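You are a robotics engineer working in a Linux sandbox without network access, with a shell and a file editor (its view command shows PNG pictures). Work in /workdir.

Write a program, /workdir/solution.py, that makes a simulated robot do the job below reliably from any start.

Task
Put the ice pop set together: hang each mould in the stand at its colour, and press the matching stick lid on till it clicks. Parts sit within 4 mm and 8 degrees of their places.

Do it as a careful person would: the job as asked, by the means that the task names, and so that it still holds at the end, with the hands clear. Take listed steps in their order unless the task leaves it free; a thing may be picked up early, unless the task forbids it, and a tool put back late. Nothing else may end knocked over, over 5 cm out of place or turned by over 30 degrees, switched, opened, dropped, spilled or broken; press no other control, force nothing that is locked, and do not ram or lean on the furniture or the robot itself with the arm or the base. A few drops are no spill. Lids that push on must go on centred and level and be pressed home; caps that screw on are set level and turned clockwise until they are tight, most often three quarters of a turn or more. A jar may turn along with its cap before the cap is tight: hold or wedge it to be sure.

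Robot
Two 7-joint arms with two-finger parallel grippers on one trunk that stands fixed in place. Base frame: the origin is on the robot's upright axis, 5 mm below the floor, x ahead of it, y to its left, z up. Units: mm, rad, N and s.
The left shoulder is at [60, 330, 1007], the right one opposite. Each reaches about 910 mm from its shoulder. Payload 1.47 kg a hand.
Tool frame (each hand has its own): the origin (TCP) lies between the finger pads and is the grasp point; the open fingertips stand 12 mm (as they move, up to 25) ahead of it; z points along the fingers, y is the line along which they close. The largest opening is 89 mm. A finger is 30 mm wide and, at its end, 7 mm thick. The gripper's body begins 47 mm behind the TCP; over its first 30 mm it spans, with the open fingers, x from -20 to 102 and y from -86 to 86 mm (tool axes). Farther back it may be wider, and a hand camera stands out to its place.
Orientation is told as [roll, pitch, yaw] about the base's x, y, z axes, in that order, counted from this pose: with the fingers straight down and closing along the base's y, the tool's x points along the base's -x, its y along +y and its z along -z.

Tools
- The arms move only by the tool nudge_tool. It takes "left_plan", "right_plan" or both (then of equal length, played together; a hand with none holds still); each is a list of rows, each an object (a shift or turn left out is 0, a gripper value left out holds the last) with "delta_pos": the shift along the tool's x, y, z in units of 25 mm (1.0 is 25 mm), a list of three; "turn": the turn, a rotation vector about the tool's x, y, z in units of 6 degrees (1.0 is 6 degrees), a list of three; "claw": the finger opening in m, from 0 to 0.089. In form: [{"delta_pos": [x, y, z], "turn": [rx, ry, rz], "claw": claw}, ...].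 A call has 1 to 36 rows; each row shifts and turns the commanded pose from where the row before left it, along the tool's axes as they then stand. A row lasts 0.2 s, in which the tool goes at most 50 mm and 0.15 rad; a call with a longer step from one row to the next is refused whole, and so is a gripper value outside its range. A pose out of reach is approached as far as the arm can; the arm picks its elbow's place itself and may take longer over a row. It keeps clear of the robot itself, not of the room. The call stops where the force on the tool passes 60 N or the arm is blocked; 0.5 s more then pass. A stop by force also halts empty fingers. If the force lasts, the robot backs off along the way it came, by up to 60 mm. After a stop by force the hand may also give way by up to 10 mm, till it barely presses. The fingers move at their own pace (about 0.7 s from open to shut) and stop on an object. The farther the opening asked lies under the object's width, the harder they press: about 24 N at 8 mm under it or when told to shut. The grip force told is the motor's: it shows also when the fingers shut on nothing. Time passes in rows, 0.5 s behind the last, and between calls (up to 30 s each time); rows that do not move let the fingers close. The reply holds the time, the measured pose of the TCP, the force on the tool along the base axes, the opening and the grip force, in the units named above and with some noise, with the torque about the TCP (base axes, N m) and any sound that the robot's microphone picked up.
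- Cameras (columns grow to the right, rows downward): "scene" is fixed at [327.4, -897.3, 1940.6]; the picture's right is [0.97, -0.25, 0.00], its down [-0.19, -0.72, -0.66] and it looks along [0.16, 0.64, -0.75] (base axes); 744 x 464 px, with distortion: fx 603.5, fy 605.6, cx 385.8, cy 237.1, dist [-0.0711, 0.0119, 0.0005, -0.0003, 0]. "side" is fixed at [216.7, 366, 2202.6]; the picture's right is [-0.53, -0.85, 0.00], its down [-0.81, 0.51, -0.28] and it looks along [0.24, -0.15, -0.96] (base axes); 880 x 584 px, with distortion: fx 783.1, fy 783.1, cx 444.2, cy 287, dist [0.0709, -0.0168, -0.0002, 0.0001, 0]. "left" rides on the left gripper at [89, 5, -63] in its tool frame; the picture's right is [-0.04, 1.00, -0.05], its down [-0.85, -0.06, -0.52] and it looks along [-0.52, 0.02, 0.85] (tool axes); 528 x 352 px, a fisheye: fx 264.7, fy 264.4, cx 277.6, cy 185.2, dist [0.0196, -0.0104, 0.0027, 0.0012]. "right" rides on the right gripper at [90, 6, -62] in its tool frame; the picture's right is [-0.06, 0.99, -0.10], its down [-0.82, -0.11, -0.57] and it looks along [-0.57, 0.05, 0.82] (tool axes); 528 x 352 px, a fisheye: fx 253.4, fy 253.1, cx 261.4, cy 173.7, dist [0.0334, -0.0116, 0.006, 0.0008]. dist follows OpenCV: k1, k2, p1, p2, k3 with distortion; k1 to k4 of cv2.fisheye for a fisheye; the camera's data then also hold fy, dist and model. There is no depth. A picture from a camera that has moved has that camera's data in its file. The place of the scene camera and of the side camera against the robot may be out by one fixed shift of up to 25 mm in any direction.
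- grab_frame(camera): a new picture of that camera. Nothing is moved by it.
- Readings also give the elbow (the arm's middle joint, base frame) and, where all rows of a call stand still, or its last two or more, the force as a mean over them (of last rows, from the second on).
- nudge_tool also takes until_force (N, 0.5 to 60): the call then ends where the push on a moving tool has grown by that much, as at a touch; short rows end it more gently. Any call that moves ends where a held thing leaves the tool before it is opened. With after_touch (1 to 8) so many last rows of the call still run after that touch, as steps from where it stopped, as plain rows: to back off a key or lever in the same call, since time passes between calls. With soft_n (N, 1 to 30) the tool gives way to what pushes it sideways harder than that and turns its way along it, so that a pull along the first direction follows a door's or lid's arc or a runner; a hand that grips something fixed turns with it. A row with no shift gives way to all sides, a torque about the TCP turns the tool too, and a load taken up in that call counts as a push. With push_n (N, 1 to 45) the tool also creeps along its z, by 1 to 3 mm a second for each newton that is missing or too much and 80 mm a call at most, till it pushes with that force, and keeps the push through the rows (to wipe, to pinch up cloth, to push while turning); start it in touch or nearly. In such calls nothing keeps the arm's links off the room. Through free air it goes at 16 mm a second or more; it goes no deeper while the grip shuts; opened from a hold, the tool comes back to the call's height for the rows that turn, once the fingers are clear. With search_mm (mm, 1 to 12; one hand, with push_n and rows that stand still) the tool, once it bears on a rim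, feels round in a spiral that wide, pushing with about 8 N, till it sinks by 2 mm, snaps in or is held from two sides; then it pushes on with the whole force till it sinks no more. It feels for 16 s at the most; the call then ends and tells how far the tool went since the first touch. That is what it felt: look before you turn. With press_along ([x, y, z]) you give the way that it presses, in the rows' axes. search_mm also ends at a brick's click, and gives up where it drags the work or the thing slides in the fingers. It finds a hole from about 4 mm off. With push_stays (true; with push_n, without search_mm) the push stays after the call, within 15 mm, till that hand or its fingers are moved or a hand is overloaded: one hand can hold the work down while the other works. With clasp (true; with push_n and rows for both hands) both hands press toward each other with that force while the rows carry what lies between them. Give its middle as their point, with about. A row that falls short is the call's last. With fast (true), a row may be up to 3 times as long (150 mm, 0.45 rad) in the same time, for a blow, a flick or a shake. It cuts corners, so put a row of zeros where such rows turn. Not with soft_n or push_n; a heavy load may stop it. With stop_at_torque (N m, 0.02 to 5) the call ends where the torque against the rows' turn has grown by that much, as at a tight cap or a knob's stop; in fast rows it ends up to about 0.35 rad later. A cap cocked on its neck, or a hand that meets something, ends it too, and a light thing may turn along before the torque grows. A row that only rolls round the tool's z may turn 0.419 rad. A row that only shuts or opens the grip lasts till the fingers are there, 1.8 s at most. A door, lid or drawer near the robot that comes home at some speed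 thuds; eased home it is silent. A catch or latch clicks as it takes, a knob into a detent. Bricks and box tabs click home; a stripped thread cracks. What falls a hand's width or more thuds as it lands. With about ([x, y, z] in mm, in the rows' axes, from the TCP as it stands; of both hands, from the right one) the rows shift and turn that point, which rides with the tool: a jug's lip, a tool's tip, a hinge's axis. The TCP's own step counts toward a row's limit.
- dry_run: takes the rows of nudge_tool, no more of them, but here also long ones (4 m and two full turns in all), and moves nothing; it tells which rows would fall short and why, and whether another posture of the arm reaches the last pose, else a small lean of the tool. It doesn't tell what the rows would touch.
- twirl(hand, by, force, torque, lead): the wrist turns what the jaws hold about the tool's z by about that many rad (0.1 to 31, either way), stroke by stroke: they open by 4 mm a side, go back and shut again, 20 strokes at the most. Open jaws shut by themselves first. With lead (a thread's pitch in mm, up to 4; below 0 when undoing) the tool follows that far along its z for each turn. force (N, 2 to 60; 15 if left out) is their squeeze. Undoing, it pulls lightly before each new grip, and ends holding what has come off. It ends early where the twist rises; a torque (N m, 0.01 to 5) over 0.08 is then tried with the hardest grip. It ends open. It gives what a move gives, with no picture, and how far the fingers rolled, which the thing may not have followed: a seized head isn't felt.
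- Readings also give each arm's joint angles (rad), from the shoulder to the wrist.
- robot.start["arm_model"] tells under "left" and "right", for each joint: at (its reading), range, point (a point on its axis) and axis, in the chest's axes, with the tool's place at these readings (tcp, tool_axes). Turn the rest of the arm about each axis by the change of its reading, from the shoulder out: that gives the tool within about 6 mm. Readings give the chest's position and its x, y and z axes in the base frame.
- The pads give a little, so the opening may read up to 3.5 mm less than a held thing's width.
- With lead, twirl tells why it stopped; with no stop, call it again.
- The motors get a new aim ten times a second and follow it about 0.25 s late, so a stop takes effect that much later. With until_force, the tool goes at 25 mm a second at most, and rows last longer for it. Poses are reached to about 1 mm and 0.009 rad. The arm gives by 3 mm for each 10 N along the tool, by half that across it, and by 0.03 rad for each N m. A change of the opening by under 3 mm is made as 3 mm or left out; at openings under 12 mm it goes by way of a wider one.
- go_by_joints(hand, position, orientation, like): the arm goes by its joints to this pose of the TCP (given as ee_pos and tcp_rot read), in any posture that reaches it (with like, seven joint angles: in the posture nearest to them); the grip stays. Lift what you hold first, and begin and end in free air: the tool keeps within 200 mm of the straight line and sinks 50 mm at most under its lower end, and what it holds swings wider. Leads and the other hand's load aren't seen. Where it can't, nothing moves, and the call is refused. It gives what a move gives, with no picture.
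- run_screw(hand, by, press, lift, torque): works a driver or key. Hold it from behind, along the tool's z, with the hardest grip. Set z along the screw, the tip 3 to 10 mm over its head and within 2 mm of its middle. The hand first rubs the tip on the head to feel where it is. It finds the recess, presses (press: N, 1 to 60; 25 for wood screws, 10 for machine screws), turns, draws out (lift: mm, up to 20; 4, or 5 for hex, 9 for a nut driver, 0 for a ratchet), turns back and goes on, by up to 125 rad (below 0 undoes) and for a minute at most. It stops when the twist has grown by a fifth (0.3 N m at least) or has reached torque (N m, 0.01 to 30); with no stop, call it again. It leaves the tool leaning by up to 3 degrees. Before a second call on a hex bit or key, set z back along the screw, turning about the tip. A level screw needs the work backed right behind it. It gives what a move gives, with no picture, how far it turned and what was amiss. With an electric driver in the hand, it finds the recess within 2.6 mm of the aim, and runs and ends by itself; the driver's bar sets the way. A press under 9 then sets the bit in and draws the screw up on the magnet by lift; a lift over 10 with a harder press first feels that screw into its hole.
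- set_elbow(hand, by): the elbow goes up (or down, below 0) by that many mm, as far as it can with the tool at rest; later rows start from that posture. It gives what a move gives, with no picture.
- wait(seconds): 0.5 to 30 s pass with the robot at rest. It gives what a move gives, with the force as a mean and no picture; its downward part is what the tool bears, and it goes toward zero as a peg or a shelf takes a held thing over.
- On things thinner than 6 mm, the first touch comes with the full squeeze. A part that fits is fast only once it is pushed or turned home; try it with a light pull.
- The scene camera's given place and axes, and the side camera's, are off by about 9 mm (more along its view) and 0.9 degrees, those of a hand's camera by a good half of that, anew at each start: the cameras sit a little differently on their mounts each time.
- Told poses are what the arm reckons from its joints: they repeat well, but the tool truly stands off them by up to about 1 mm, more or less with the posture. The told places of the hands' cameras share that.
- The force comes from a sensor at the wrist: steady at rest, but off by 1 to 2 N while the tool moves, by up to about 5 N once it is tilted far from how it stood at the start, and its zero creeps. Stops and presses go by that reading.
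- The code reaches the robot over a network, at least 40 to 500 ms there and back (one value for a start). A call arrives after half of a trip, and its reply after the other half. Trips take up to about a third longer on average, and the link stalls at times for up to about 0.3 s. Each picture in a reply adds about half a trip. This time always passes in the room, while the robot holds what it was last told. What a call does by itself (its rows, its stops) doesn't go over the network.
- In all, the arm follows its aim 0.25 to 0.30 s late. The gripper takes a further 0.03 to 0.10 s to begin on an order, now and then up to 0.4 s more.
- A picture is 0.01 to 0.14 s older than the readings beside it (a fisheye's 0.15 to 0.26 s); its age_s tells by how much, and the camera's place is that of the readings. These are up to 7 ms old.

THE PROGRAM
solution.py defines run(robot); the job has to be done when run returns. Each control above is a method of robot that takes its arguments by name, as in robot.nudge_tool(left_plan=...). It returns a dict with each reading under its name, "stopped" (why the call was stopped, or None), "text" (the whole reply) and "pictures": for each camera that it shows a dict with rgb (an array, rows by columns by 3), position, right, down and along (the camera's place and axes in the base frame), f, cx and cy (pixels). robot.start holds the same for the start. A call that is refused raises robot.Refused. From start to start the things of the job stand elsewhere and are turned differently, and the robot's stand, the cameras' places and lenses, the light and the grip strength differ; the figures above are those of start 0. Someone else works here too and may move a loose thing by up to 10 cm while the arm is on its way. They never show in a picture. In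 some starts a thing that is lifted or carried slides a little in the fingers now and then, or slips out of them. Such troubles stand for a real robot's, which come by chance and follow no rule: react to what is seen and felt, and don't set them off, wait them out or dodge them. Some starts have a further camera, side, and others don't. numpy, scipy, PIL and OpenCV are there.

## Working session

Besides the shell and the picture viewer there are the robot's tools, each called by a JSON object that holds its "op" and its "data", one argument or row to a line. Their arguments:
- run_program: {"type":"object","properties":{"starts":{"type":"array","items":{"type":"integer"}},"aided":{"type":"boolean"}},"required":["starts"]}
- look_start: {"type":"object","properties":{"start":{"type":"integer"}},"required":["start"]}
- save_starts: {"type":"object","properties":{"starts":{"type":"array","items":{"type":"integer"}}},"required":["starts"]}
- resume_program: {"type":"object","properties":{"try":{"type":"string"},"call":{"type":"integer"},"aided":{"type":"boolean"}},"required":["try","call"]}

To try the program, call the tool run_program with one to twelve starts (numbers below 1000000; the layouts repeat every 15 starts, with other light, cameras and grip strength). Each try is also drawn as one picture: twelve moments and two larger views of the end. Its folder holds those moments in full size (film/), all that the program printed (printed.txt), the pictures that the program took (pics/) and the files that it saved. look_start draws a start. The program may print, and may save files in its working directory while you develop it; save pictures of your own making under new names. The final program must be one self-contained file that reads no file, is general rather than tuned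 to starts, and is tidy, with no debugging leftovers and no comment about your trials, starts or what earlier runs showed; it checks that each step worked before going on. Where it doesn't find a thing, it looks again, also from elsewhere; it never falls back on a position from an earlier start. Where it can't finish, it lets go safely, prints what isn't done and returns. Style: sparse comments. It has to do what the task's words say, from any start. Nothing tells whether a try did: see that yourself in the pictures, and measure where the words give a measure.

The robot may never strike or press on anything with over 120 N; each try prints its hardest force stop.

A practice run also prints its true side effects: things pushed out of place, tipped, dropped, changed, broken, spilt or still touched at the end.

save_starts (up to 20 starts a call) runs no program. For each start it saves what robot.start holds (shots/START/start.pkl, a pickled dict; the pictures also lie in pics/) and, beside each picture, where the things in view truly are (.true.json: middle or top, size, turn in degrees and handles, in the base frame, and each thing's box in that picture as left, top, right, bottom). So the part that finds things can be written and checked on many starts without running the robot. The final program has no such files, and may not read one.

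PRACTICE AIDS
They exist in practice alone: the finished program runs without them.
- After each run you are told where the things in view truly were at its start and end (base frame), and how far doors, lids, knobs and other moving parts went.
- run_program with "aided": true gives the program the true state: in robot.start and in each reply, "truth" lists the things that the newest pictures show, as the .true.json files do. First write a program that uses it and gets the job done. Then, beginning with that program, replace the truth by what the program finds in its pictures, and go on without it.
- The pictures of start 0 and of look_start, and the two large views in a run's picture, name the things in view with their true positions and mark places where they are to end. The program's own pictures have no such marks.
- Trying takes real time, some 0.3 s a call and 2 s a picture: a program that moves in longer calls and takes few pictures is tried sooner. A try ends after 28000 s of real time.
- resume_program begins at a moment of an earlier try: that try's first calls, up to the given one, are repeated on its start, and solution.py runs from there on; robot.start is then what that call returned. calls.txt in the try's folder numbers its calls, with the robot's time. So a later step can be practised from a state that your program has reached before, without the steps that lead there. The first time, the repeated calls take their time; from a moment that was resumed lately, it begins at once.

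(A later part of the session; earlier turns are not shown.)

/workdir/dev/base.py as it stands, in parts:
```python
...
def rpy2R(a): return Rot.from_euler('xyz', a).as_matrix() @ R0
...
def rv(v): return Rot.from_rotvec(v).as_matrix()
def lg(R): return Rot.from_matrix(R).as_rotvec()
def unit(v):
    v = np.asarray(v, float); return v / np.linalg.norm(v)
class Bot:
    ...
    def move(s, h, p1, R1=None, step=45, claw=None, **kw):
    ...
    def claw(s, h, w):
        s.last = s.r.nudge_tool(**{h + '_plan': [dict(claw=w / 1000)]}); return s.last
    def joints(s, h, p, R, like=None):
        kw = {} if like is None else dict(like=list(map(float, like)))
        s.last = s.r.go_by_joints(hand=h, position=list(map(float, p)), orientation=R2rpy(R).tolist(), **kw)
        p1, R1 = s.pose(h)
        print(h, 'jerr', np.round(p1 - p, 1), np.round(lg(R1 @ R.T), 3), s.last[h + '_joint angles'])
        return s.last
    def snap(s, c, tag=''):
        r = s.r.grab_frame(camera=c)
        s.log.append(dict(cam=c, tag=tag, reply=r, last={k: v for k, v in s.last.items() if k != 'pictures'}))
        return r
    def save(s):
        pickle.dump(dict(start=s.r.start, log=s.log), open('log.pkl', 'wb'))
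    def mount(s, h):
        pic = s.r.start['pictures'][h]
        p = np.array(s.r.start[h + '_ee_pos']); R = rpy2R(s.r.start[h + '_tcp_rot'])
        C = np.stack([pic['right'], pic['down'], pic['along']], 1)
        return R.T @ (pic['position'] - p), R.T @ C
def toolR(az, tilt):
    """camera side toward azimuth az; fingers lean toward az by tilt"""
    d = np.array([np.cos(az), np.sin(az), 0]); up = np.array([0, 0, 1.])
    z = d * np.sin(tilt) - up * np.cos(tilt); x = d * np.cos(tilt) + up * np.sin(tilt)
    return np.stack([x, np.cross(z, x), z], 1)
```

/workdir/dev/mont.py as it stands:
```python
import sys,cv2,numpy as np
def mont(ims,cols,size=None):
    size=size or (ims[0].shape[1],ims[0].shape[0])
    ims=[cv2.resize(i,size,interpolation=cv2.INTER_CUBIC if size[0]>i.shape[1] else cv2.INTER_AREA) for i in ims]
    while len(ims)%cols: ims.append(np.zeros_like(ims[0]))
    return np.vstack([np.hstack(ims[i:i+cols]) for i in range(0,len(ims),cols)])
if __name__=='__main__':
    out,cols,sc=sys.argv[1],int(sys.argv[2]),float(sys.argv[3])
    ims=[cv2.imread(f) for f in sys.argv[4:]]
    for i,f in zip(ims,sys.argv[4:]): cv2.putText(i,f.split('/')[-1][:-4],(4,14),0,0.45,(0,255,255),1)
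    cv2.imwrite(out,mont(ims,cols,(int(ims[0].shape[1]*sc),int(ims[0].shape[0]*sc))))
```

```bash
cd /workdir && cat >> dev/base.py <<'EOF'
SH = dict(left=np.array([60, 330, 1007.]), right=np.array([60, -330, 1007.]))
LIM = np.array([[-3.05433, 3.05433], [-2.02458, 2.05949], [-3.05433, 3.05433], [-0.05236, 3.15905], [-3.05433, 3.05433], [-1.65806, 3.10669], [-3.05433, 3.05433]])
def nrm(v): return v / np.maximum(np.linalg.norm(v, axis=-1, keepdims=True), 1e-9)
def dot(a, b): return (a * b).sum(-1)
def ik(h, p, R):
    sg = -1 if h == 'left' else 1
    q7 = np.linspace(-2.9, 2.9, 117)
    x, y, z = R.T
    u = np.cos(q7)[:, None] * x - np.sin(q7)[:, None] * y
    d = p - 246.8 * z - 76 * u - SH[h]
    D = np.linalg.norm(d, axis=1); a, b = np.hypot(293, 52.5), np.hypot(342.5, 77.5)
    ok = D < 640
    Dc = np.clip(D, 100, 648)
    bw = np.arccos((b * b + Dc * Dc - a * a) / (2 * b * Dc)); bs = np.arccos((a * a + Dc * Dc - b * b) / (2 * a * Dc))
    beta = bw + np.arctan2(77.5, 342.5); alpha = bs + np.arctan2(52.5, 293)
    q4 = alpha + beta
    e = d / D[:, None]
    A, B = e @ z, dot(e, u); M = np.hypot(A, B)
    ok &= np.cos(beta) <= M
    best = (1e9, None)
    for s in (1, -1):
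        q6 = np.arctan2(B, A) + s * np.arccos(np.clip(np.cos(beta) / M, -1, 1))
        f = np.cos(q6)[:, None] * z + np.sin(q6)[:, None] * u
        n = nrm(np.cross(e, f))
        up = e * np.cos(alpha)[:, None] - np.cross(n, e) * np.sin(alpha)[:, None]
        y6 = np.cross(u, z)
        q5 = np.arctan2(dot(np.cross(n, y6), f), dot(n, y6))
        y2 = nrm(np.cross([0, 0, 1.], up)); fl = np.sign(dot(y2, n)); y2 *= fl[:, None]
        q2 = np.arccos(np.clip(up[:, 2], -1, 1)) * fl
        q1 = np.arctan2(-y2[:, 0], y2[:, 1])
        q3 = np.arctan2(dot(np.cross(y2, n), up), dot(y2, n))
        q = np.stack([sg * q1, q2, sg * q3, q4, sg * q5, q6, sg * q7], 1)
        sw = np.arccos(np.clip(dot(n, nrm(np.cross([0, 0, 1.], e))), -1, 1))
        cost = sw ** 2 + 0.05 * q5 ** 2 + 1e9 * ~(ok & ((q > LIM[:, 0]) & (q < LIM[:, 1])).all(1))
        i = cost.argmin()
        if cost[i] < best[0]: best = (cost[i], q[i])
    return best
def lookpose(b, h, target, R, dist):
    t, C = b.mount(h)
    return np.asarray(target, float) - R @ (t + dist * C[:, 2])
EOF
cat > dev/t.py <<'EOF'
import sys; sys.path.insert(0,'dev')
from base import *
np.set_printoptions(precision=3,suppress=True,linewidth=150)
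print(ik('left',np.array([600,300,1000.]),toolR(0,0)))
print(ik('left',np.array([780,115,890.]),toolR(-.2,.6)))
print(ik('right',np.array([398.9, -543.4, 1104.8]),toolR(np.pi,0)))
EOF
python3 dev/t.py
cat dev/base.py > solution.py; cat >> solution.py <<'EOF'
def run(robot):
    b = Bot(robot)
    def view(h, target, az, tilt, dist, tag):
        R = toolR(az, tilt); p = lookpose(b, h, target, R, dist)
        c, q = ik(h, p, R)
        if q is None or c > 0.5: print('skip', tag, az, tilt); return
        b.move(h, p, R); b.last = robot.wait(seconds=0.5); b.snap(h, tag)
    for h, y in (('left', 300), ('right', -330)):
        p = np.array([520, y, 1050.]); b.joints(h, p, toolR(0, 0), ik(h, p, toolR(0, 0))[1])
    M = [569, 277, 795]
    for az, tilt in ((0, 0.5), (0, 0), (0.8, -0.3), (1.6, -0.7), (2.2, -0.7), (2.7,-0.9), (2.6, 0), (1.5, 0.3), (0, 0.2), (-0.8, -0.3), (-1.6, -0.7), (-2.3,-0.5), (-2.6, 0.3)):
        view('left', M, az, tilt, 165, 'mould')
    b.move('left', [569,277,980], toolR(-1.5,0))
    S = [720, 112, 821]
    for az, tilt in ((-2.6, -0.3), (-1.6, -0.1), (-1.4, 0.3), (-0.3, 0.55), (0.7, 0.3), (1.6, -0.3), (2.3, -0.4)):
        view('left', S, az, tilt, 190, 'stand')
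    b.move('left', [500, 300, 1050], toolR(0, 0))
    L = [603, -359, 765]
    for az, tilt in ((0, 0.5), (0, 0), (0.8, 0.1), (1.6, 0.2), (2.6, -0.3), (1.5, 0.5), (0, 0.2), (-0.8, -0.3), (-1.6, -0.5), (-2.5,-0.5)):
        view('right', L, az, tilt, 165, 'lying')
    b.move('right', [600,-300,980], toolR(-1.5,0))
    L = [616, -204, 830]
    for az, tilt in ((-2.6, -0.8), (-1.6, -0.7), (-1.6, 0), (-0.8, 0), (0, 0.55), (0, -0.1), (1.5, 0.3), (2.7, 0)):
        view('right', L, az, tilt, 165, 'rest')
    b.move('right', [616,-204,920], toolR(-0.03,0), claw=30)
    b.move('right', [616,-204,850], step=15); b.snap('right','grip')
    print(b.claw('right',0)['text']); b.snap('right','grip')
    b.move('right', [616,-204,980], step=15); b.snap('right','grip')
    b.move('right', [560,-20,1050], toolR(0,0))
    T = np.array([560,-20,1015.])
    b.move('left', [560, 300, 1050], toolR(-1.57,0.5))
    b.move('left', [560, 300, 1000], toolR(-1.57,1.57))
    R=toolR(-1.57,1.9)
    b.move('left', lookpose(b,'left',T,R,170), R)
    for az in (0, -0.5, -1.0, -1.57, -2.3):
        b.move('right', [560,-20,1050], toolR(az,0)); b.last = robot.wait(seconds=0.5); b.snap('left','held')
    b.move('left', lookpose(b,'left',T+[0,0,130],R,330), R)
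    for az in (-2.3,-1.57, -0.8, 0, 0.8, 1.57):
        b.move('right', [560,-20,1050], toolR(az,0)); b.last = robot.wait(seconds=0.5); b.snap('left','hand')
    b.move('right', [616,-204,950], toolR(-0.03,0))
    b.move('right', [616,-204,850], until_force=5); b.claw('right',30)
    b.move('right', [616,-204,950]); 
    for w in (89,45):
        b.claw('right',w)
        for az in (0,-1.57):
            b.move('right', [560,-20,1050], toolR(az,0)); b.last = robot.wait(seconds=0.5); b.snap('left','hand')
    b.save()
EOF
```

```text
(np.float64(7.511743734792704e-05), array([ 0.086,  0.221, -0.034,  1.671,  0.008,  1.25 ,  0.05 ]))
(np.float64(0.0010312944505723562), array([ 0.316,  0.706, -0.028,  1.512, -0.118,  0.329,  0.2  ]))
(np.float64(0.0010445898377838155), array([-0.46 , -0.257, -0.086,  1.913, -0.022,  1.485,  2.6  ]))
```

{"op": "run_program", "data": {
  "starts": [0],
  "aided": true
}}

```text
start 0: the program ran to its end; ended at 255 s after 179 calls; force stops 0; side effects: none; picture: runs/003_start0/film.png
truly, at the start (base frame, mm): mould stand middle [734.0, 114.0, 783.0], turned -169.0 degrees; orange ice pop mould middle [569.0, 277.0, 788.0], turned -87.0 degrees; purple ice pop mould middle [686.0, 297.0, 788.0], turned -38.0 degrees; green ice pop mould middle [768.0, 397.0, 788.0], turned -97.0 degrees; pink ice pop mould middle [556.0, 460.0, 788.0], turned -166.0 degrees; orange stick lid middle [616.0, -204.0, 812.0], turned 88.0 degrees; purple stick lid middle [616.0, -147.0, 812.0], turned 90.0 degrees; green stick lid middle [603.0, -359.0, 760.0], turned -126.0 degrees; pink stick lid middle [616.0, -91.0, 812.0], turned 90.0 degrees
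truly, at the end (base frame, mm): mould stand middle [734.0, 114.0, 783.0], turned -169.0 degrees; orange ice pop mould middle [569.0, 277.0, 788.0], turned -87.0 degrees; purple ice pop mould middle [686.0, 297.0, 788.0], turned -38.0 degrees; green ice pop mould middle [768.0, 397.0, 788.0], turned -97.0 degrees; pink ice pop mould middle [556.0, 460.0, 788.0], turned -166.0 degrees; orange stick lid middle [616.0, -204.0, 812.0], turned 88.0 degrees; purple stick lid middle [616.0, -147.0, 812.0], turned 90.0 degrees; green stick lid middle [603.0, -359.0, 760.0], turned -126.0 degrees; pink stick lid middle [616.0, -91.0, 812.0], turned 90.0 degrees; wooden lid rest middle [616.0, -175.0, 778.0], turned -90.0 degrees
23, 0.332, -0.01, 1.578, 0.005, 1.229, 0.25]
right err [ 1.7 -0.2  0. ] [ 0.     0.007 -0.004] [0.478, 0.419, 0.103, 1.251, -0.038, 1.48, 0.579]
left err [ 0.4 -0.1  0.7] [ 0.002 -0.    -0.005] [0.079, 0.106, -0.255, 1.731, 0.52, 1.426, -1.861]
left err [ 0.2  0.7 -0.2] [ 0.002 -0.002  0.003] [-0.288, 0.541, -0.202, 1.785, 1.312, 1.967, -2.398]
left err [-0.7 -1.3 -1.5] [ 0.002  0.004 -0.001] [-0.024, 0.628, 0.077, 1.943, 1.758, 1.787, -2.552]
right err [-0.1  0.4 -0.5] [-0.001 -0.002 -0.001] [0.48, 0.407, 0.105, 1.272, -0.044, 1.464, 0.583]
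right err [-0.1  0.7  0.6] [-0.003 -0.001  0.003] [0.527, 0.407, 0.04, 1.267, -0.017, 1.47, 1.063]
right err [-0.4 -0.6  0.1] [-0.001  0.002 -0.002] [0.574, 0.403, -0.026, 1.272, 0.009, 1.466, 1.55]
right err [-0.3  0.5  0. ] [ 0.005 -0.003 -0.008] [0.628, 0.401, -0.099, 1.279, 0.042, 1.457, 2.11]
right err [ 0.3 -0.1  0. ] [ 0.002 -0.005  0.001] [0.696, 0.405, -0.194, 1.279, 0.075, 1.459, 2.808]
left err [ 0.5  0.1 -0.2] [ 0.003  0.004 -0.   ] [-0.26, 0.349, -0.03, 1.888, 1.674, 1.997, -2.164]
right err [ 0.  -0.1 -0.2] [ 0.001 -0.001  0.001] [0.696, 0.407, -0.194, 1.278, 0.077, 1.463, 2.81]
right err [ 0.3 -0.2  0. ] [ 0.002 -0.    -0.003] [0.623, 0.405, -0.094, 1.274, 0.038, 1.464, 2.105]
right err [ 0.4 -0.5 -0.3] [0. 0. 0.] [0.548, 0.403, 0.009, 1.274, -0.003, 1.464, 1.354]
right err [-0.1  0.   0.5] [0.002 0.    0.005] [0.469, 0.405, 0.117, 1.271, -0.045, 1.466, 0.576]
right err [-0.2  0.   0.1] [ 0.    -0.003 -0.002] [0.393, 0.41, 0.223, 1.274, -0.089, 1.466, -0.19]
right err [ 0.4 -0.2  0.6] [0.002 0.002 0.008] [0.314, 0.424, 0.332, 1.262, -0.133, 1.478, -0.948]
right err [-0.2 -0.7  0.6] [-0.002  0.003  0.002] [0.199, 0.351, 0.028, 1.634, -0.01, 1.161, 0.258]
stopped stopped in row 3 (right hand): the force on the tool changed by as much as was asked; the commanded pose now lies on the row's line, as far along as the tool got
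right err [ 0.5 -0.4 17.5] [-0.     0.     0.001] [0.246, 0.436, -0.028, 1.754, 0.012, 0.955, 0.241]
right err [-0.6  0.3 -0.6] [-0.002  0.     0.   ] [0.248, 0.351, -0.026, 1.635, 0.009, 1.159, 0.246]
right err [-0.5 -0.7 -0.3] [-0.004  0.    -0.002] [0.492, 0.405, 0.087, 1.274, -0.038, 1.466, 0.578]
right err [0.1 0.9 0.2] [0.002 0.    0.002] [0.639, 0.408, -0.113, 1.269, 0.047, 1.466, 2.096]
right err [ 0.3 -0.6  0. ] [-0.002  0.    -0.004] [0.483, 0.405, 0.098, 1.271, -0.04, 1.466, 0.579]
right err [ 0.3 -0.4  0. ] [0.002 0.    0.006] [0.63, 0.405, -0.105, 1.272, 0.042, 1.464, 2.093]
```

```bash
cd /workdir; grep -E "skip|width|grip_f|stopped" runs/003_start0/printed.txt; cat > dev/show.py <<'EOF'
import sys; sys.path.insert(0,'/workdir/dev')
import pickle,cv2,numpy as np
from mont import mont
d=pickle.load(open(sys.argv[1]+'/log.pkl','rb'))
tags=sys.argv[2].split(','); cols=int(sys.argv[3]); sc=float(sys.argv[4]); crop=int(sys.argv[5]) if len(sys.argv)>5 else 0
ims=[]
for i,e in enumerate(d['log']):
    if e['tag'] in tags or str(i) in tags:
        p=e['reply']['pictures'][e['cam']]; im=p['rgb'][...,::-1].copy()
        if crop: im=im[int(p['cy'])-crop:int(p['cy'])+crop,int(p['cx'])-crop:int(p['cx'])+crop]
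        im=cv2.resize(im,None,fx=sc,fy=sc,interpolation=cv2.INTER_CUBIC)
        cv2.putText(im,str(i),(4,14),0,0.5,(0,255,255),1); ims.append(im)
cv2.imwrite('/workdir/view/a.png',mont(ims,cols))
EOF
python3 dev/show.py runs/003_start0 mould,lying,held 7 1.1 100
```

```text
skip stand -1.6 -0.1
left_gripper_width: 88.8
left_grip_force: 0.1
right_gripper_width: 8.4
right_grip_force: 23.6
stopped stopped in row 3 (right hand): the force on the tool changed by as much as was asked; the commanded pose now lies on the row's line, as far along as the tool got
```

View /workdir/view/a.png

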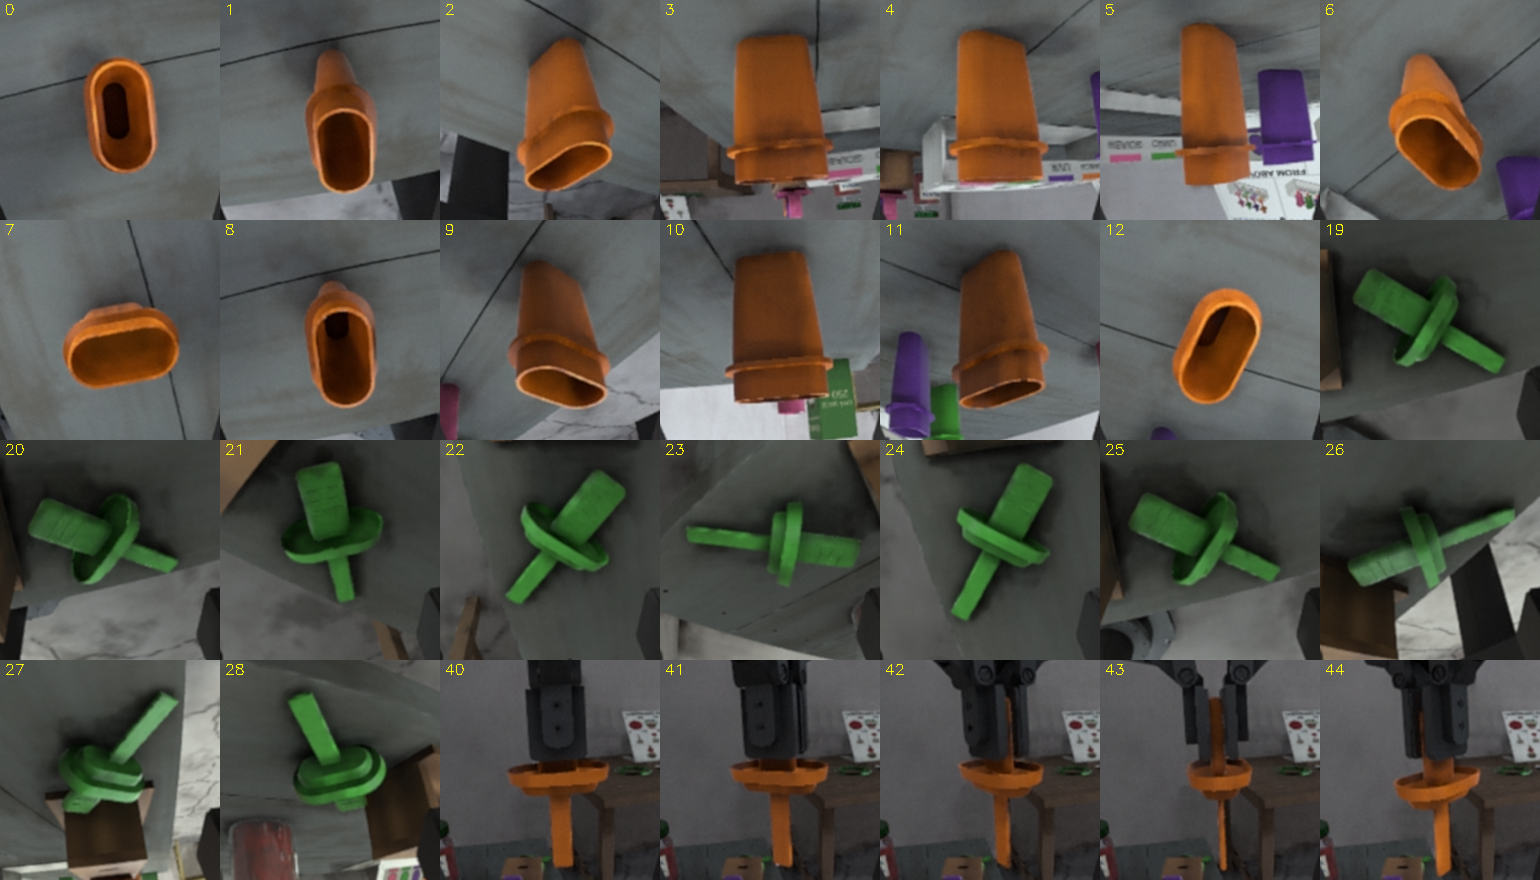

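```bash
cd /workdir && python3 dev/show.py runs/003_start0 hand 5 0.95 165; cp view/a.png view/b.png; python3 dev/show.py runs/003_start0 stand,29,30,33,37,38,39 4 0.75
```

```text
(no output)
```

View /workdir/view/b.png

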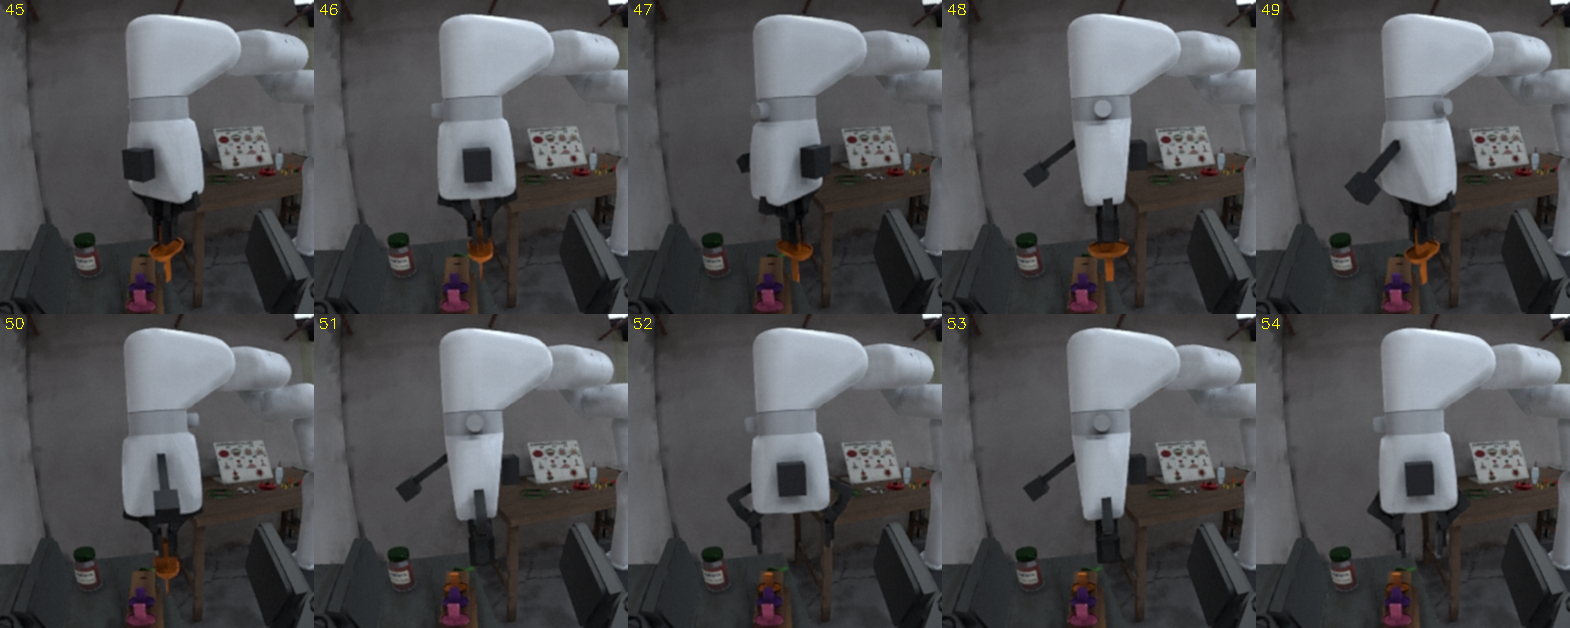

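View /workdir/view/a.png

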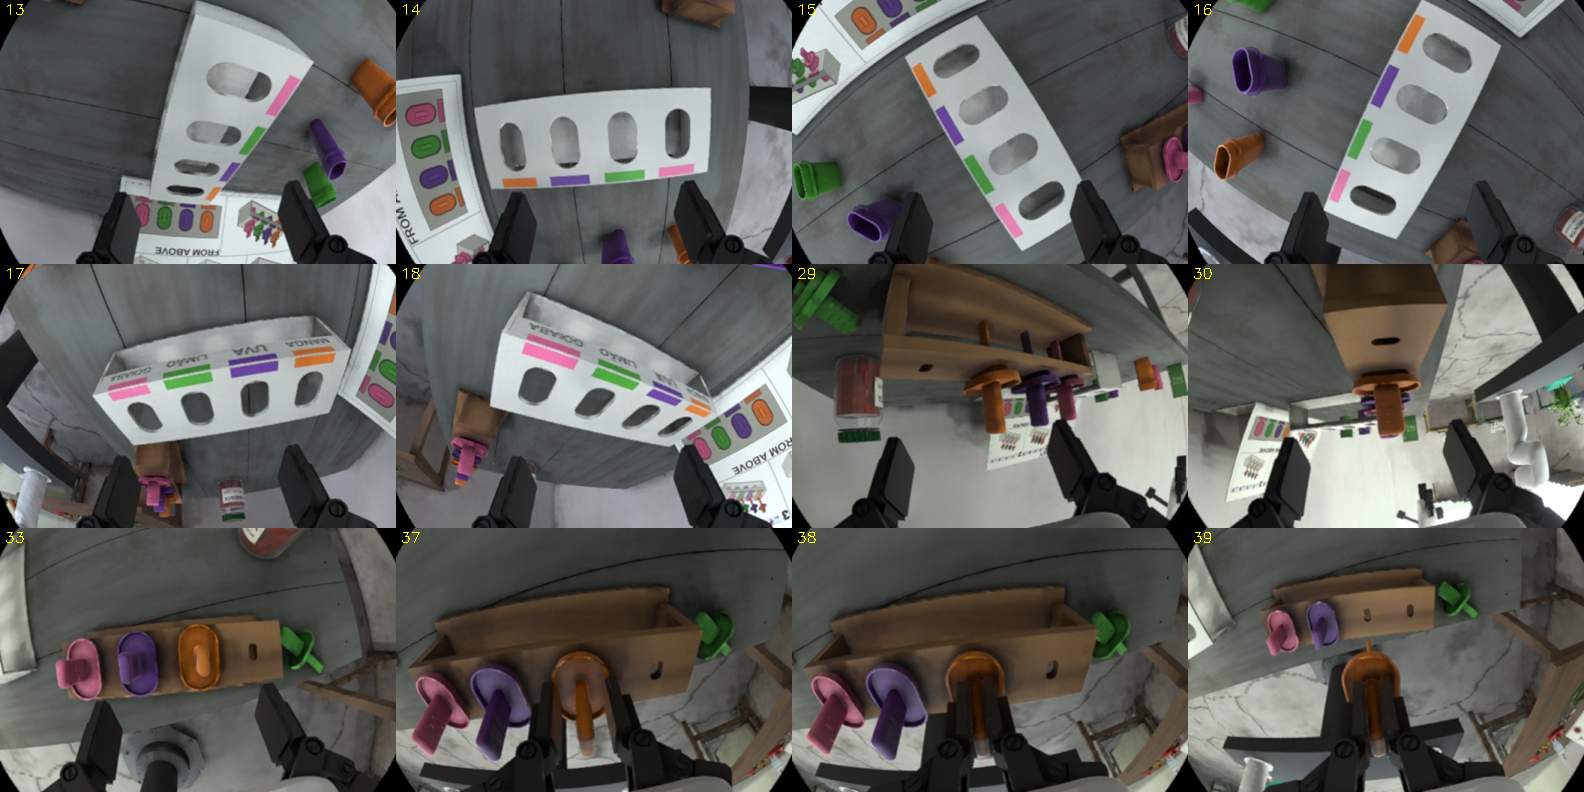

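```bash
cd /workdir && python3 dev/show.py runs/003_start0 3,10,5,40,43,23 3 3.0 85
```

```text
(no output)
```

View /workdir/view/a.png

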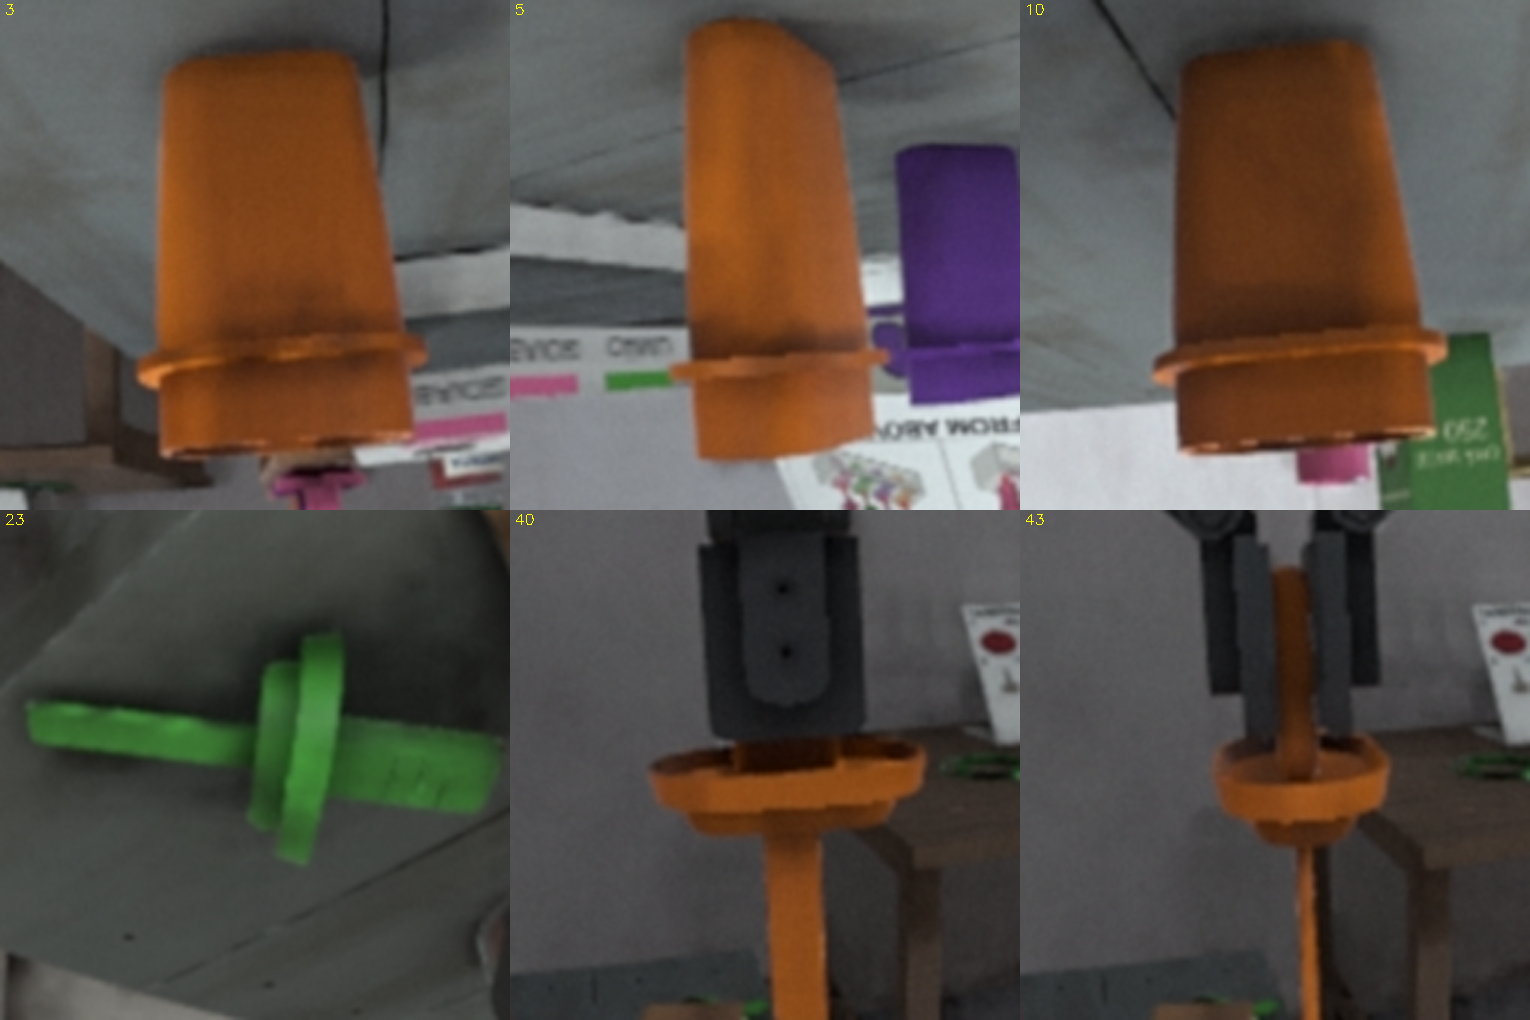

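```bash
cd /workdir && cat > dev/dims.py <<'EOF'
import sys; sys.path.insert(0,'/workdir/dev')
from base import *
from mont import mont
from scipy.optimize import least_squares
from scipy.ndimage import map_coordinates
np.set_printoptions(precision=2,suppress=True,linewidth=170)
class V:
    def __init__(s,e):
        p=e['reply']['pictures'][e['cam']]; s.h=e['cam']; s.rgb=p['rgb']; s.im=p['rgb'].astype(np.float32); s.last=e['last']
        s.pos=p['position']; C=np.stack([p['right'],p['down'],p['along']],1); u,_,v=np.linalg.svd(C); s.C=u@v
        s.f=np.array([p['f'],p['fy']]); s.c=np.array([p['cx'],p['cy']]); s.k=p['dist']
    def tocam(s,X,cal): return ((X-s.pos)@s.C-cal[:3])@rv(cal[3:6])
    def pix(s,Y):
        r=np.hypot(Y[:,0],Y[:,1])+1e-9; t=np.arctan2(r,Y[:,2]); t2=t*t
        td=t*(1+t2*(s.k[0]+t2*(s.k[1]+t2*(s.k[2]+t2*s.k[3]))))
        return Y[:,:2]*(td/r)[:,None]*s.f+s.c
    def ray(s,q):
        a=(q-s.c)/s.f; td=np.linalg.norm(a,axis=1)+1e-9; t=td.copy()
        for _ in range(8):
            t2=t*t; t=td/(1+t2*(s.k[0]+t2*(s.k[1]+t2*(s.k[2]+t2*s.k[3]))))
        return np.c_[a*(np.sin(t)/td)[:,None],np.cos(t)]
def ring(a,b,z,r=None,n=7):
    r=b if r is None else r
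    out=[]
    for k,(sx,sy) in enumerate(((1,1),(-1,1),(-1,-1),(1,-1))):
        t=np.linspace(0,np.pi/2,n)+k*np.pi/2
        out.append(np.c_[sx*(b-r)+r*np.cos(t),sy*(a-r)+r*np.sin(t),np.full(n,z)])
    return np.vstack(out)
def sil(v,parts,R,t,cal):
    X=np.vstack(parts); Y=v.tocam(X@R.T+t,cal); z=unit(Y.mean(0)); x=unit(np.cross([0,1,0],z)); y=np.cross(z,x)
    U=np.c_[Y@x,Y@y]/(Y@z)[:,None]*v.f[0]
    H=[];o=0
    for p in parts:
        H.append(o+cv2.convexHull(U[o:o+len(p)].astype(np.float32),returnPoints=False)[:,0]); o+=len(p)
    I,J,T=[],[],[]
    for k,h in enumerate(H):
        j=np.roll(h,-1); L=np.linalg.norm(U[j]-U[h],axis=1); c=np.r_[0,np.cumsum(L)]
        s=np.arange(0.5,c[-1],2.0); e=np.searchsorted(c,s)-1; tt=(s-c[e])/L[e]
        P=U[h[e]]*(1-tt[:,None])+U[j[e]]*tt[:,None]; keep=np.ones(len(P),bool)
        for k2,h2 in enumerate(H):
            if k2==k: continue
            d=nrm(U[np.roll(h2,-1)]-U[h2]); n=np.c_[d[:,1],-d[:,0]]
            keep&=((P@n.T-dot(U[h2],n)).max(1)>1.0)
        I.append(h[e][keep]);J.append(j[e][keep]);T.append(tt[keep])
    I,J,T=map(np.concatenate,(I,J,T))
    Yp=Y[I]*(1-T[:,None])+Y[J]*T[:,None]; q=v.pix(Yp); d=nrm(v.pix(Yp+0.01*nrm(Y[J]-Y[I]))-q)
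    return I,J,T,q,np.c_[d[:,1],-d[:,0]]
AX=dict(orange=[1,0,-1],green=[-.5,1,-.5],purple=[0,-1,1],pink=[1,-1,0])
def search(v,q,n,col,L):
    s=np.arange(-L-3,L+3.01,0.5); P=(q[:,None]+n[:,None]*s[None,:,None]).astype(np.float32)
    pr=cv2.remap(v.im,P[...,0],P[...,1],cv2.INTER_LINEAR)
    c=pr@np.array(AX[col],np.float32); ob=np.clip(c/(pr.max(-1)+10)/0.25-1,-1,1)
    cs=np.cumsum(ob,1); k=np.clip(cs.argmax(1),6,len(s)-7); a=np.arange(len(q))
    for _ in range(2):
        w=c[a[:,None],k[:,None]+np.arange(-5,6)]; hi=w[:,:2].mean(1); lo=w[:,-2:].mean(1)
        al=np.clip((w-lo[:,None])/(hi-lo+1e-6)[:,None],0,1); off=s[k]+(al.sum(1)-5.5)*0.5
        k=np.clip(np.round((off-s[0])*2).astype(int),6,len(s)-7)
    ok=(hi-lo>15)&(ob[a,k+6]<-0.3)&(ob[a,k-5]>0)&(abs(off)<L)
    return q+n*off[:,None],ok
def mould(d):
    a0,b0,a1,b1,H,ac,bc,z0,z1=d
    return [np.vstack([ring(a0,b0,0),ring(a1,b1,H)]),np.vstack([ring(ac,bc,z0),ring(ac,bc,z1)])]
def lid(d):
    sa,sb,sz,pa0,pb0,pz,pa1,pb1,ta0,tb0,ta1,tb1,tz,ha,hb,hz=d
    return [np.vstack([ring(sa,sb,-sz),ring(sa,sb,-pz)]),np.vstack([ring(pa0,pb0,-pz),ring(pa1,pb1,0)]),np.vstack([ring(ta0,tb0,0),ring(ta1,tb1,tz)]),np.vstack([ring(ha,hb,2),ring(ha,hb,hz)])]
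if __name__=='__main__':
    D=pickle.load(open('runs/003_start0/log.pkl','rb')); VS=[V(e) for e in D['log']]
    # params
    Rl=Rot.from_euler('z',-126,degrees=True).as_matrix()
    ax=unit([0.58,0.8,0.21]); yy=unit(np.cross([0,0,1],ax)); Rl=np.stack([np.cross(yy,ax),yy,ax],1)
    x=np.r_[np.zeros(12),[21,9,26.5,14,86.4,30,17.5,69,71.5],[6.5,2,60,22,9.5,8,24,11.5,29,16.5,30.5,18,7,13,4.2,47],
        [569,277,745],lg(rv([0,0,np.radians(-87)])),np.array([603,-359,760])+6.5*ax,lg(Rl),[0,0,31],[np.pi/2**.5,np.pi/2**.5,0],[616,-204,819,0,0,np.radians(88)]]
    items=[(i,0,'orange') for i in range(13)]+[(i,1,'green') for i in range(19,29)]+[(i,2,'orange') for i in range(40,45)]
    def get(x,i,o):
        v=VS[i]; cal=x[:6] if v.h=='left' else x[6:12]; p=x[37+6*o:43+6*o]; R,t=rv(p[3:]),p[:3]
        if o==2:
            Rt=rpy2R(v.last['right_tcp_rot']); t=v.last['right_ee_pos']+Rt@t; R=Rt@R
        return v,R,t,cal
    for L in (12,8,4,3,2):
        obs=[]
        for i,o,col in items:
            v,R,t,cal=get(x,i,o); parts=mould(x[12:21]) if o==0 else lid(x[21:37])
            I,J,T,q,n=sil(v,parts,R,t,cal); e,ok=search(v,q,n,col,L)
            if o==2: X=np.vstack(parts); ok&=(X[I,2]*(1-T)+X[J,2]*T)<5.5
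            m=nrm(np.cross(v.ray(e),v.ray(e+np.c_[-n[:,1],n[:,0]])))
            obs.append((i,o,I[ok],J[ok],T[ok],m[ok],q,e[ok]))
        def res(x):
            out=[x[:3]/30,x[6:9]/30]; XX=[np.vstack(mould(x[12:21])),np.vstack(lid(x[21:37]))]
            for i,o,I,J,T,m,_,_ in obs:
                v,R,t,cal=get(x,i,o); X=XX[min(o,1)]; P=X[I]*(1-T[:,None])+X[J]*T[:,None]
                out.append(dot(nrm(v.tocam(P@R.T+t,cal)),m)*v.f[0])
            return np.concatenate(out)
        r=least_squares(res,x,loss='soft_l1',f_scale=L/8,x_scale='jac',max_nfev=15); x=r.x
        print(L,np.median(abs(r.fun)),np.std(r.fun))
    print('cal',x[:3],np.degrees(x[3:6]),x[6:9],np.degrees(x[9:12])); print('mould',x[12:21]); print('lid',x[21:37]); print(x[37:].reshape(-1,6)); print(rv(x[46:49]))
    ims=[]
    for i,o,I,J,T,m,q,e in obs:
        v=VS[i]; c=v.c.astype(int)-100; im=cv2.resize(v.rgb[c[1]:c[1]+200,c[0]:c[0]+200,::-1],None,fx=2,fy=2)
        for p in q: cv2.circle(im,tuple(np.round((p-c+.5)*2-.5).astype(int)),0,(255,255,255))
        ims.append(im)
    cv2.imwrite('view/a.png',mont([ims[k] for k in (0,3,5,9,13,17,21,23)],4))
EOF
time python3 dev/dims.py
```

```text
12 0.4361012978086463 1.4631800244002686
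8 0.3069865785118813 0.6664818977701237
4 0.2799626960027852 0.5888614337702829
3 0.2806999935764293 0.5625124115813339
2 0.26985296409818016 0.5073185615494803
cal [ -3.24   0.07 -16.79] [ 1.02 -0.13  0.76] [ -4.35   0.76 -15.18] [ 0.03  0.46 -0.12]
mould [25.16 12.06 28.31 15.02 92.49 32.25 18.9  72.62 76.05]
lid [ 7.04  2.   63.93 22.7   9.77  7.95 27.85 13.14 31.07 17.79 33.21 20.14  8.17 12.55  3.73 51.16]
[[    569.7      275.77     742.21       0.        -0.        -1.52]
 [    607.12    -354.51     761.01      -0.64       1.25       0.78]
 [     -0.44       1.07      37.19       2.23       2.22      -0.  ]
 [ 630546.99  671856.45  616427.61  791174.57 1089572.86  825138.14]]
[[ 0.13 -0.81  0.58]
 [ 0.16  0.59  0.79]
 [-0.98 -0.01  0.21]]
real	0m5.811s
user	0m8.908s
sys	0m0.324s
```

View /workdir/view/a.png

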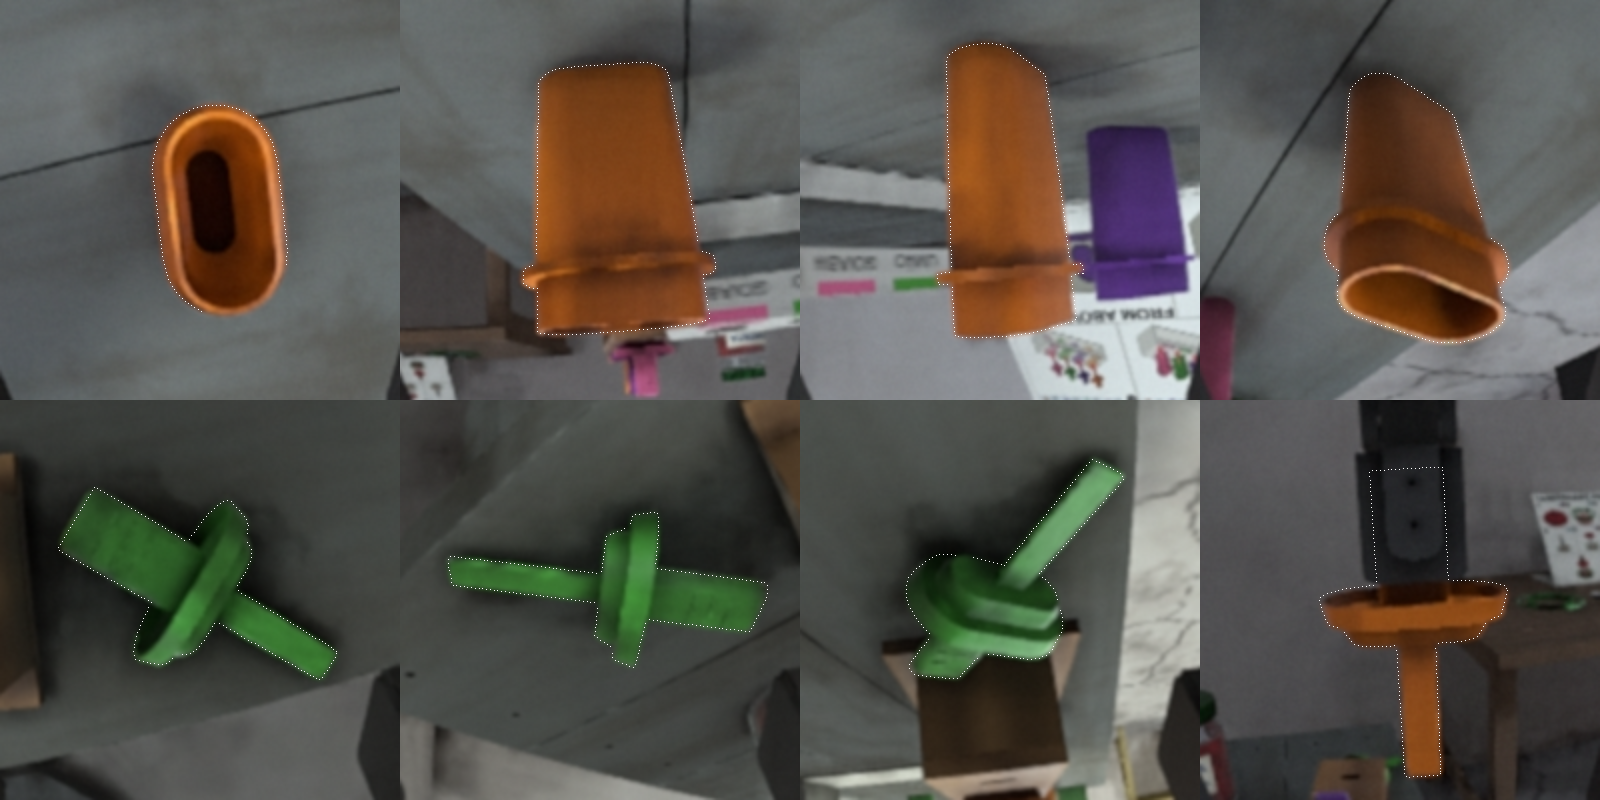

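```bash
cd /workdir && cat > dev/t.py <<'EOF'
import json,glob,numpy as np
R=[]
for s in range(15):
    T={}
    for f in glob.glob(f'shots/{s}/pics/*.true.json'):
        for t in json.load(open(f))['things']: T[t['name']]=t
    k=247/T['mould stand']['size'][0]
    up=[t for n,t in T.items() if 'stick' in n and t['tilt']==0]
    R.append(np.r_[T['mould stand']['size'],T['pink ice pop mould']['size'],T['pink stick lid']['size'],T.get('wooden lid rest',{}).get('size',[np.nan]*3),up[0]['foot_top_z'][0]-T['mould stand']['foot_top_z'][0] if up else np.nan]*k)
print(np.nanmean(R,0).round(2))
EOF
python3 dev/t.py
python3 - <<'EOF'
import re
s=open('/workdir/dev/dims.py').read()
s=s.replace("[616,-204,819,0,0,np.radians(88)]]","[616,-147,819,0,0,np.radians(90)],[616,-91,819,0,0,np.radians(90)],[686,297,745,0,0,np.radians(-38)],[556,460,745,0,0,np.radians(-166)]]")
s=s.replace("+[(i,2,'orange') for i in range(40,45)]","+[(i,2,'orange') for i in range(40,45)]+[(i,3,'purple') for i in (31,32,33,34,36)]+[(i,4,'pink') for i in (32,33,34,36)]+[(i,1,'green') for i in (35,36)]+[(i,5,'purple') for i in (0,6,7,10,12,13,15,16)]+[(i,6,'pink') for i in (0,1,8,12)]+[(16,0,'orange')]")
s=s.replace("if o==0 else lid","if o in (0,5,6) else lid").replace("XX[min(o,1)]","XX[0 if o in (0,5,6) else 1]")
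s=s.replace("return q+n*off[:,None],ok","ok&=(q[:,0]>L+4)&(q[:,0]<524-L)&(q[:,1]>L+4)&(q[:,1]<348-L)\n    return q+n*off[:,None],ok").replace("loss='soft_l1',f_scale=L/8","loss='cauchy',f_scale=L/4")
open('/workdir/dev/dims.py','w').write(s)
EOF
python3 dev/dims.py
```

```text
[247.    92.7   76.2   35.11  59.83  86.25  36.06  60.71 107.1  236.47
  92.78  65.74  13.41]
12 0.4451877082536796 1.526141059927601
8 0.3170073788418354 0.8323381134586547
4 0.29956843191758387 0.6262069840779442
3 0.29672384879908736 0.5940378569853616
2 0.28772709645689787 0.5327733842416839
cal [-2.92 -0.33 -2.27] [ 0.86 -0.14  0.51] [-3.22  1.39  0.12] [ 0.28  0.18 -0.11]
mould [23.09 10.83 26.06 13.79 85.14 29.62 17.36 66.93 70.05]
lid [ 6.5   1.56 58.55 20.82  8.92  7.13 25.49 12.66 28.18 16.19 30.65 18.46  7.62 11.52  3.29 46.69]
[[ 569.59  275.88  746.41    0.     -0.     -1.52]
 [ 606.7  -354.93  761.27   -0.64    1.25    0.77]
 [  -0.51    0.83   37.36    2.23    2.21    0.01]
 [ 616.27 -147.22  817.22    0.      0.      1.57]
 [ 616.49  -90.04  817.39    0.01   -0.01    1.55]
 [ 686.93  296.16  746.5     0.01   -0.01   -0.66]
 [ 556.66  458.82  746.66    0.01    0.01   -2.89]]
[[ 0.14 -0.8   0.58]
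 [ 0.16  0.59  0.79]
 [-0.98 -0.01  0.21]]
```

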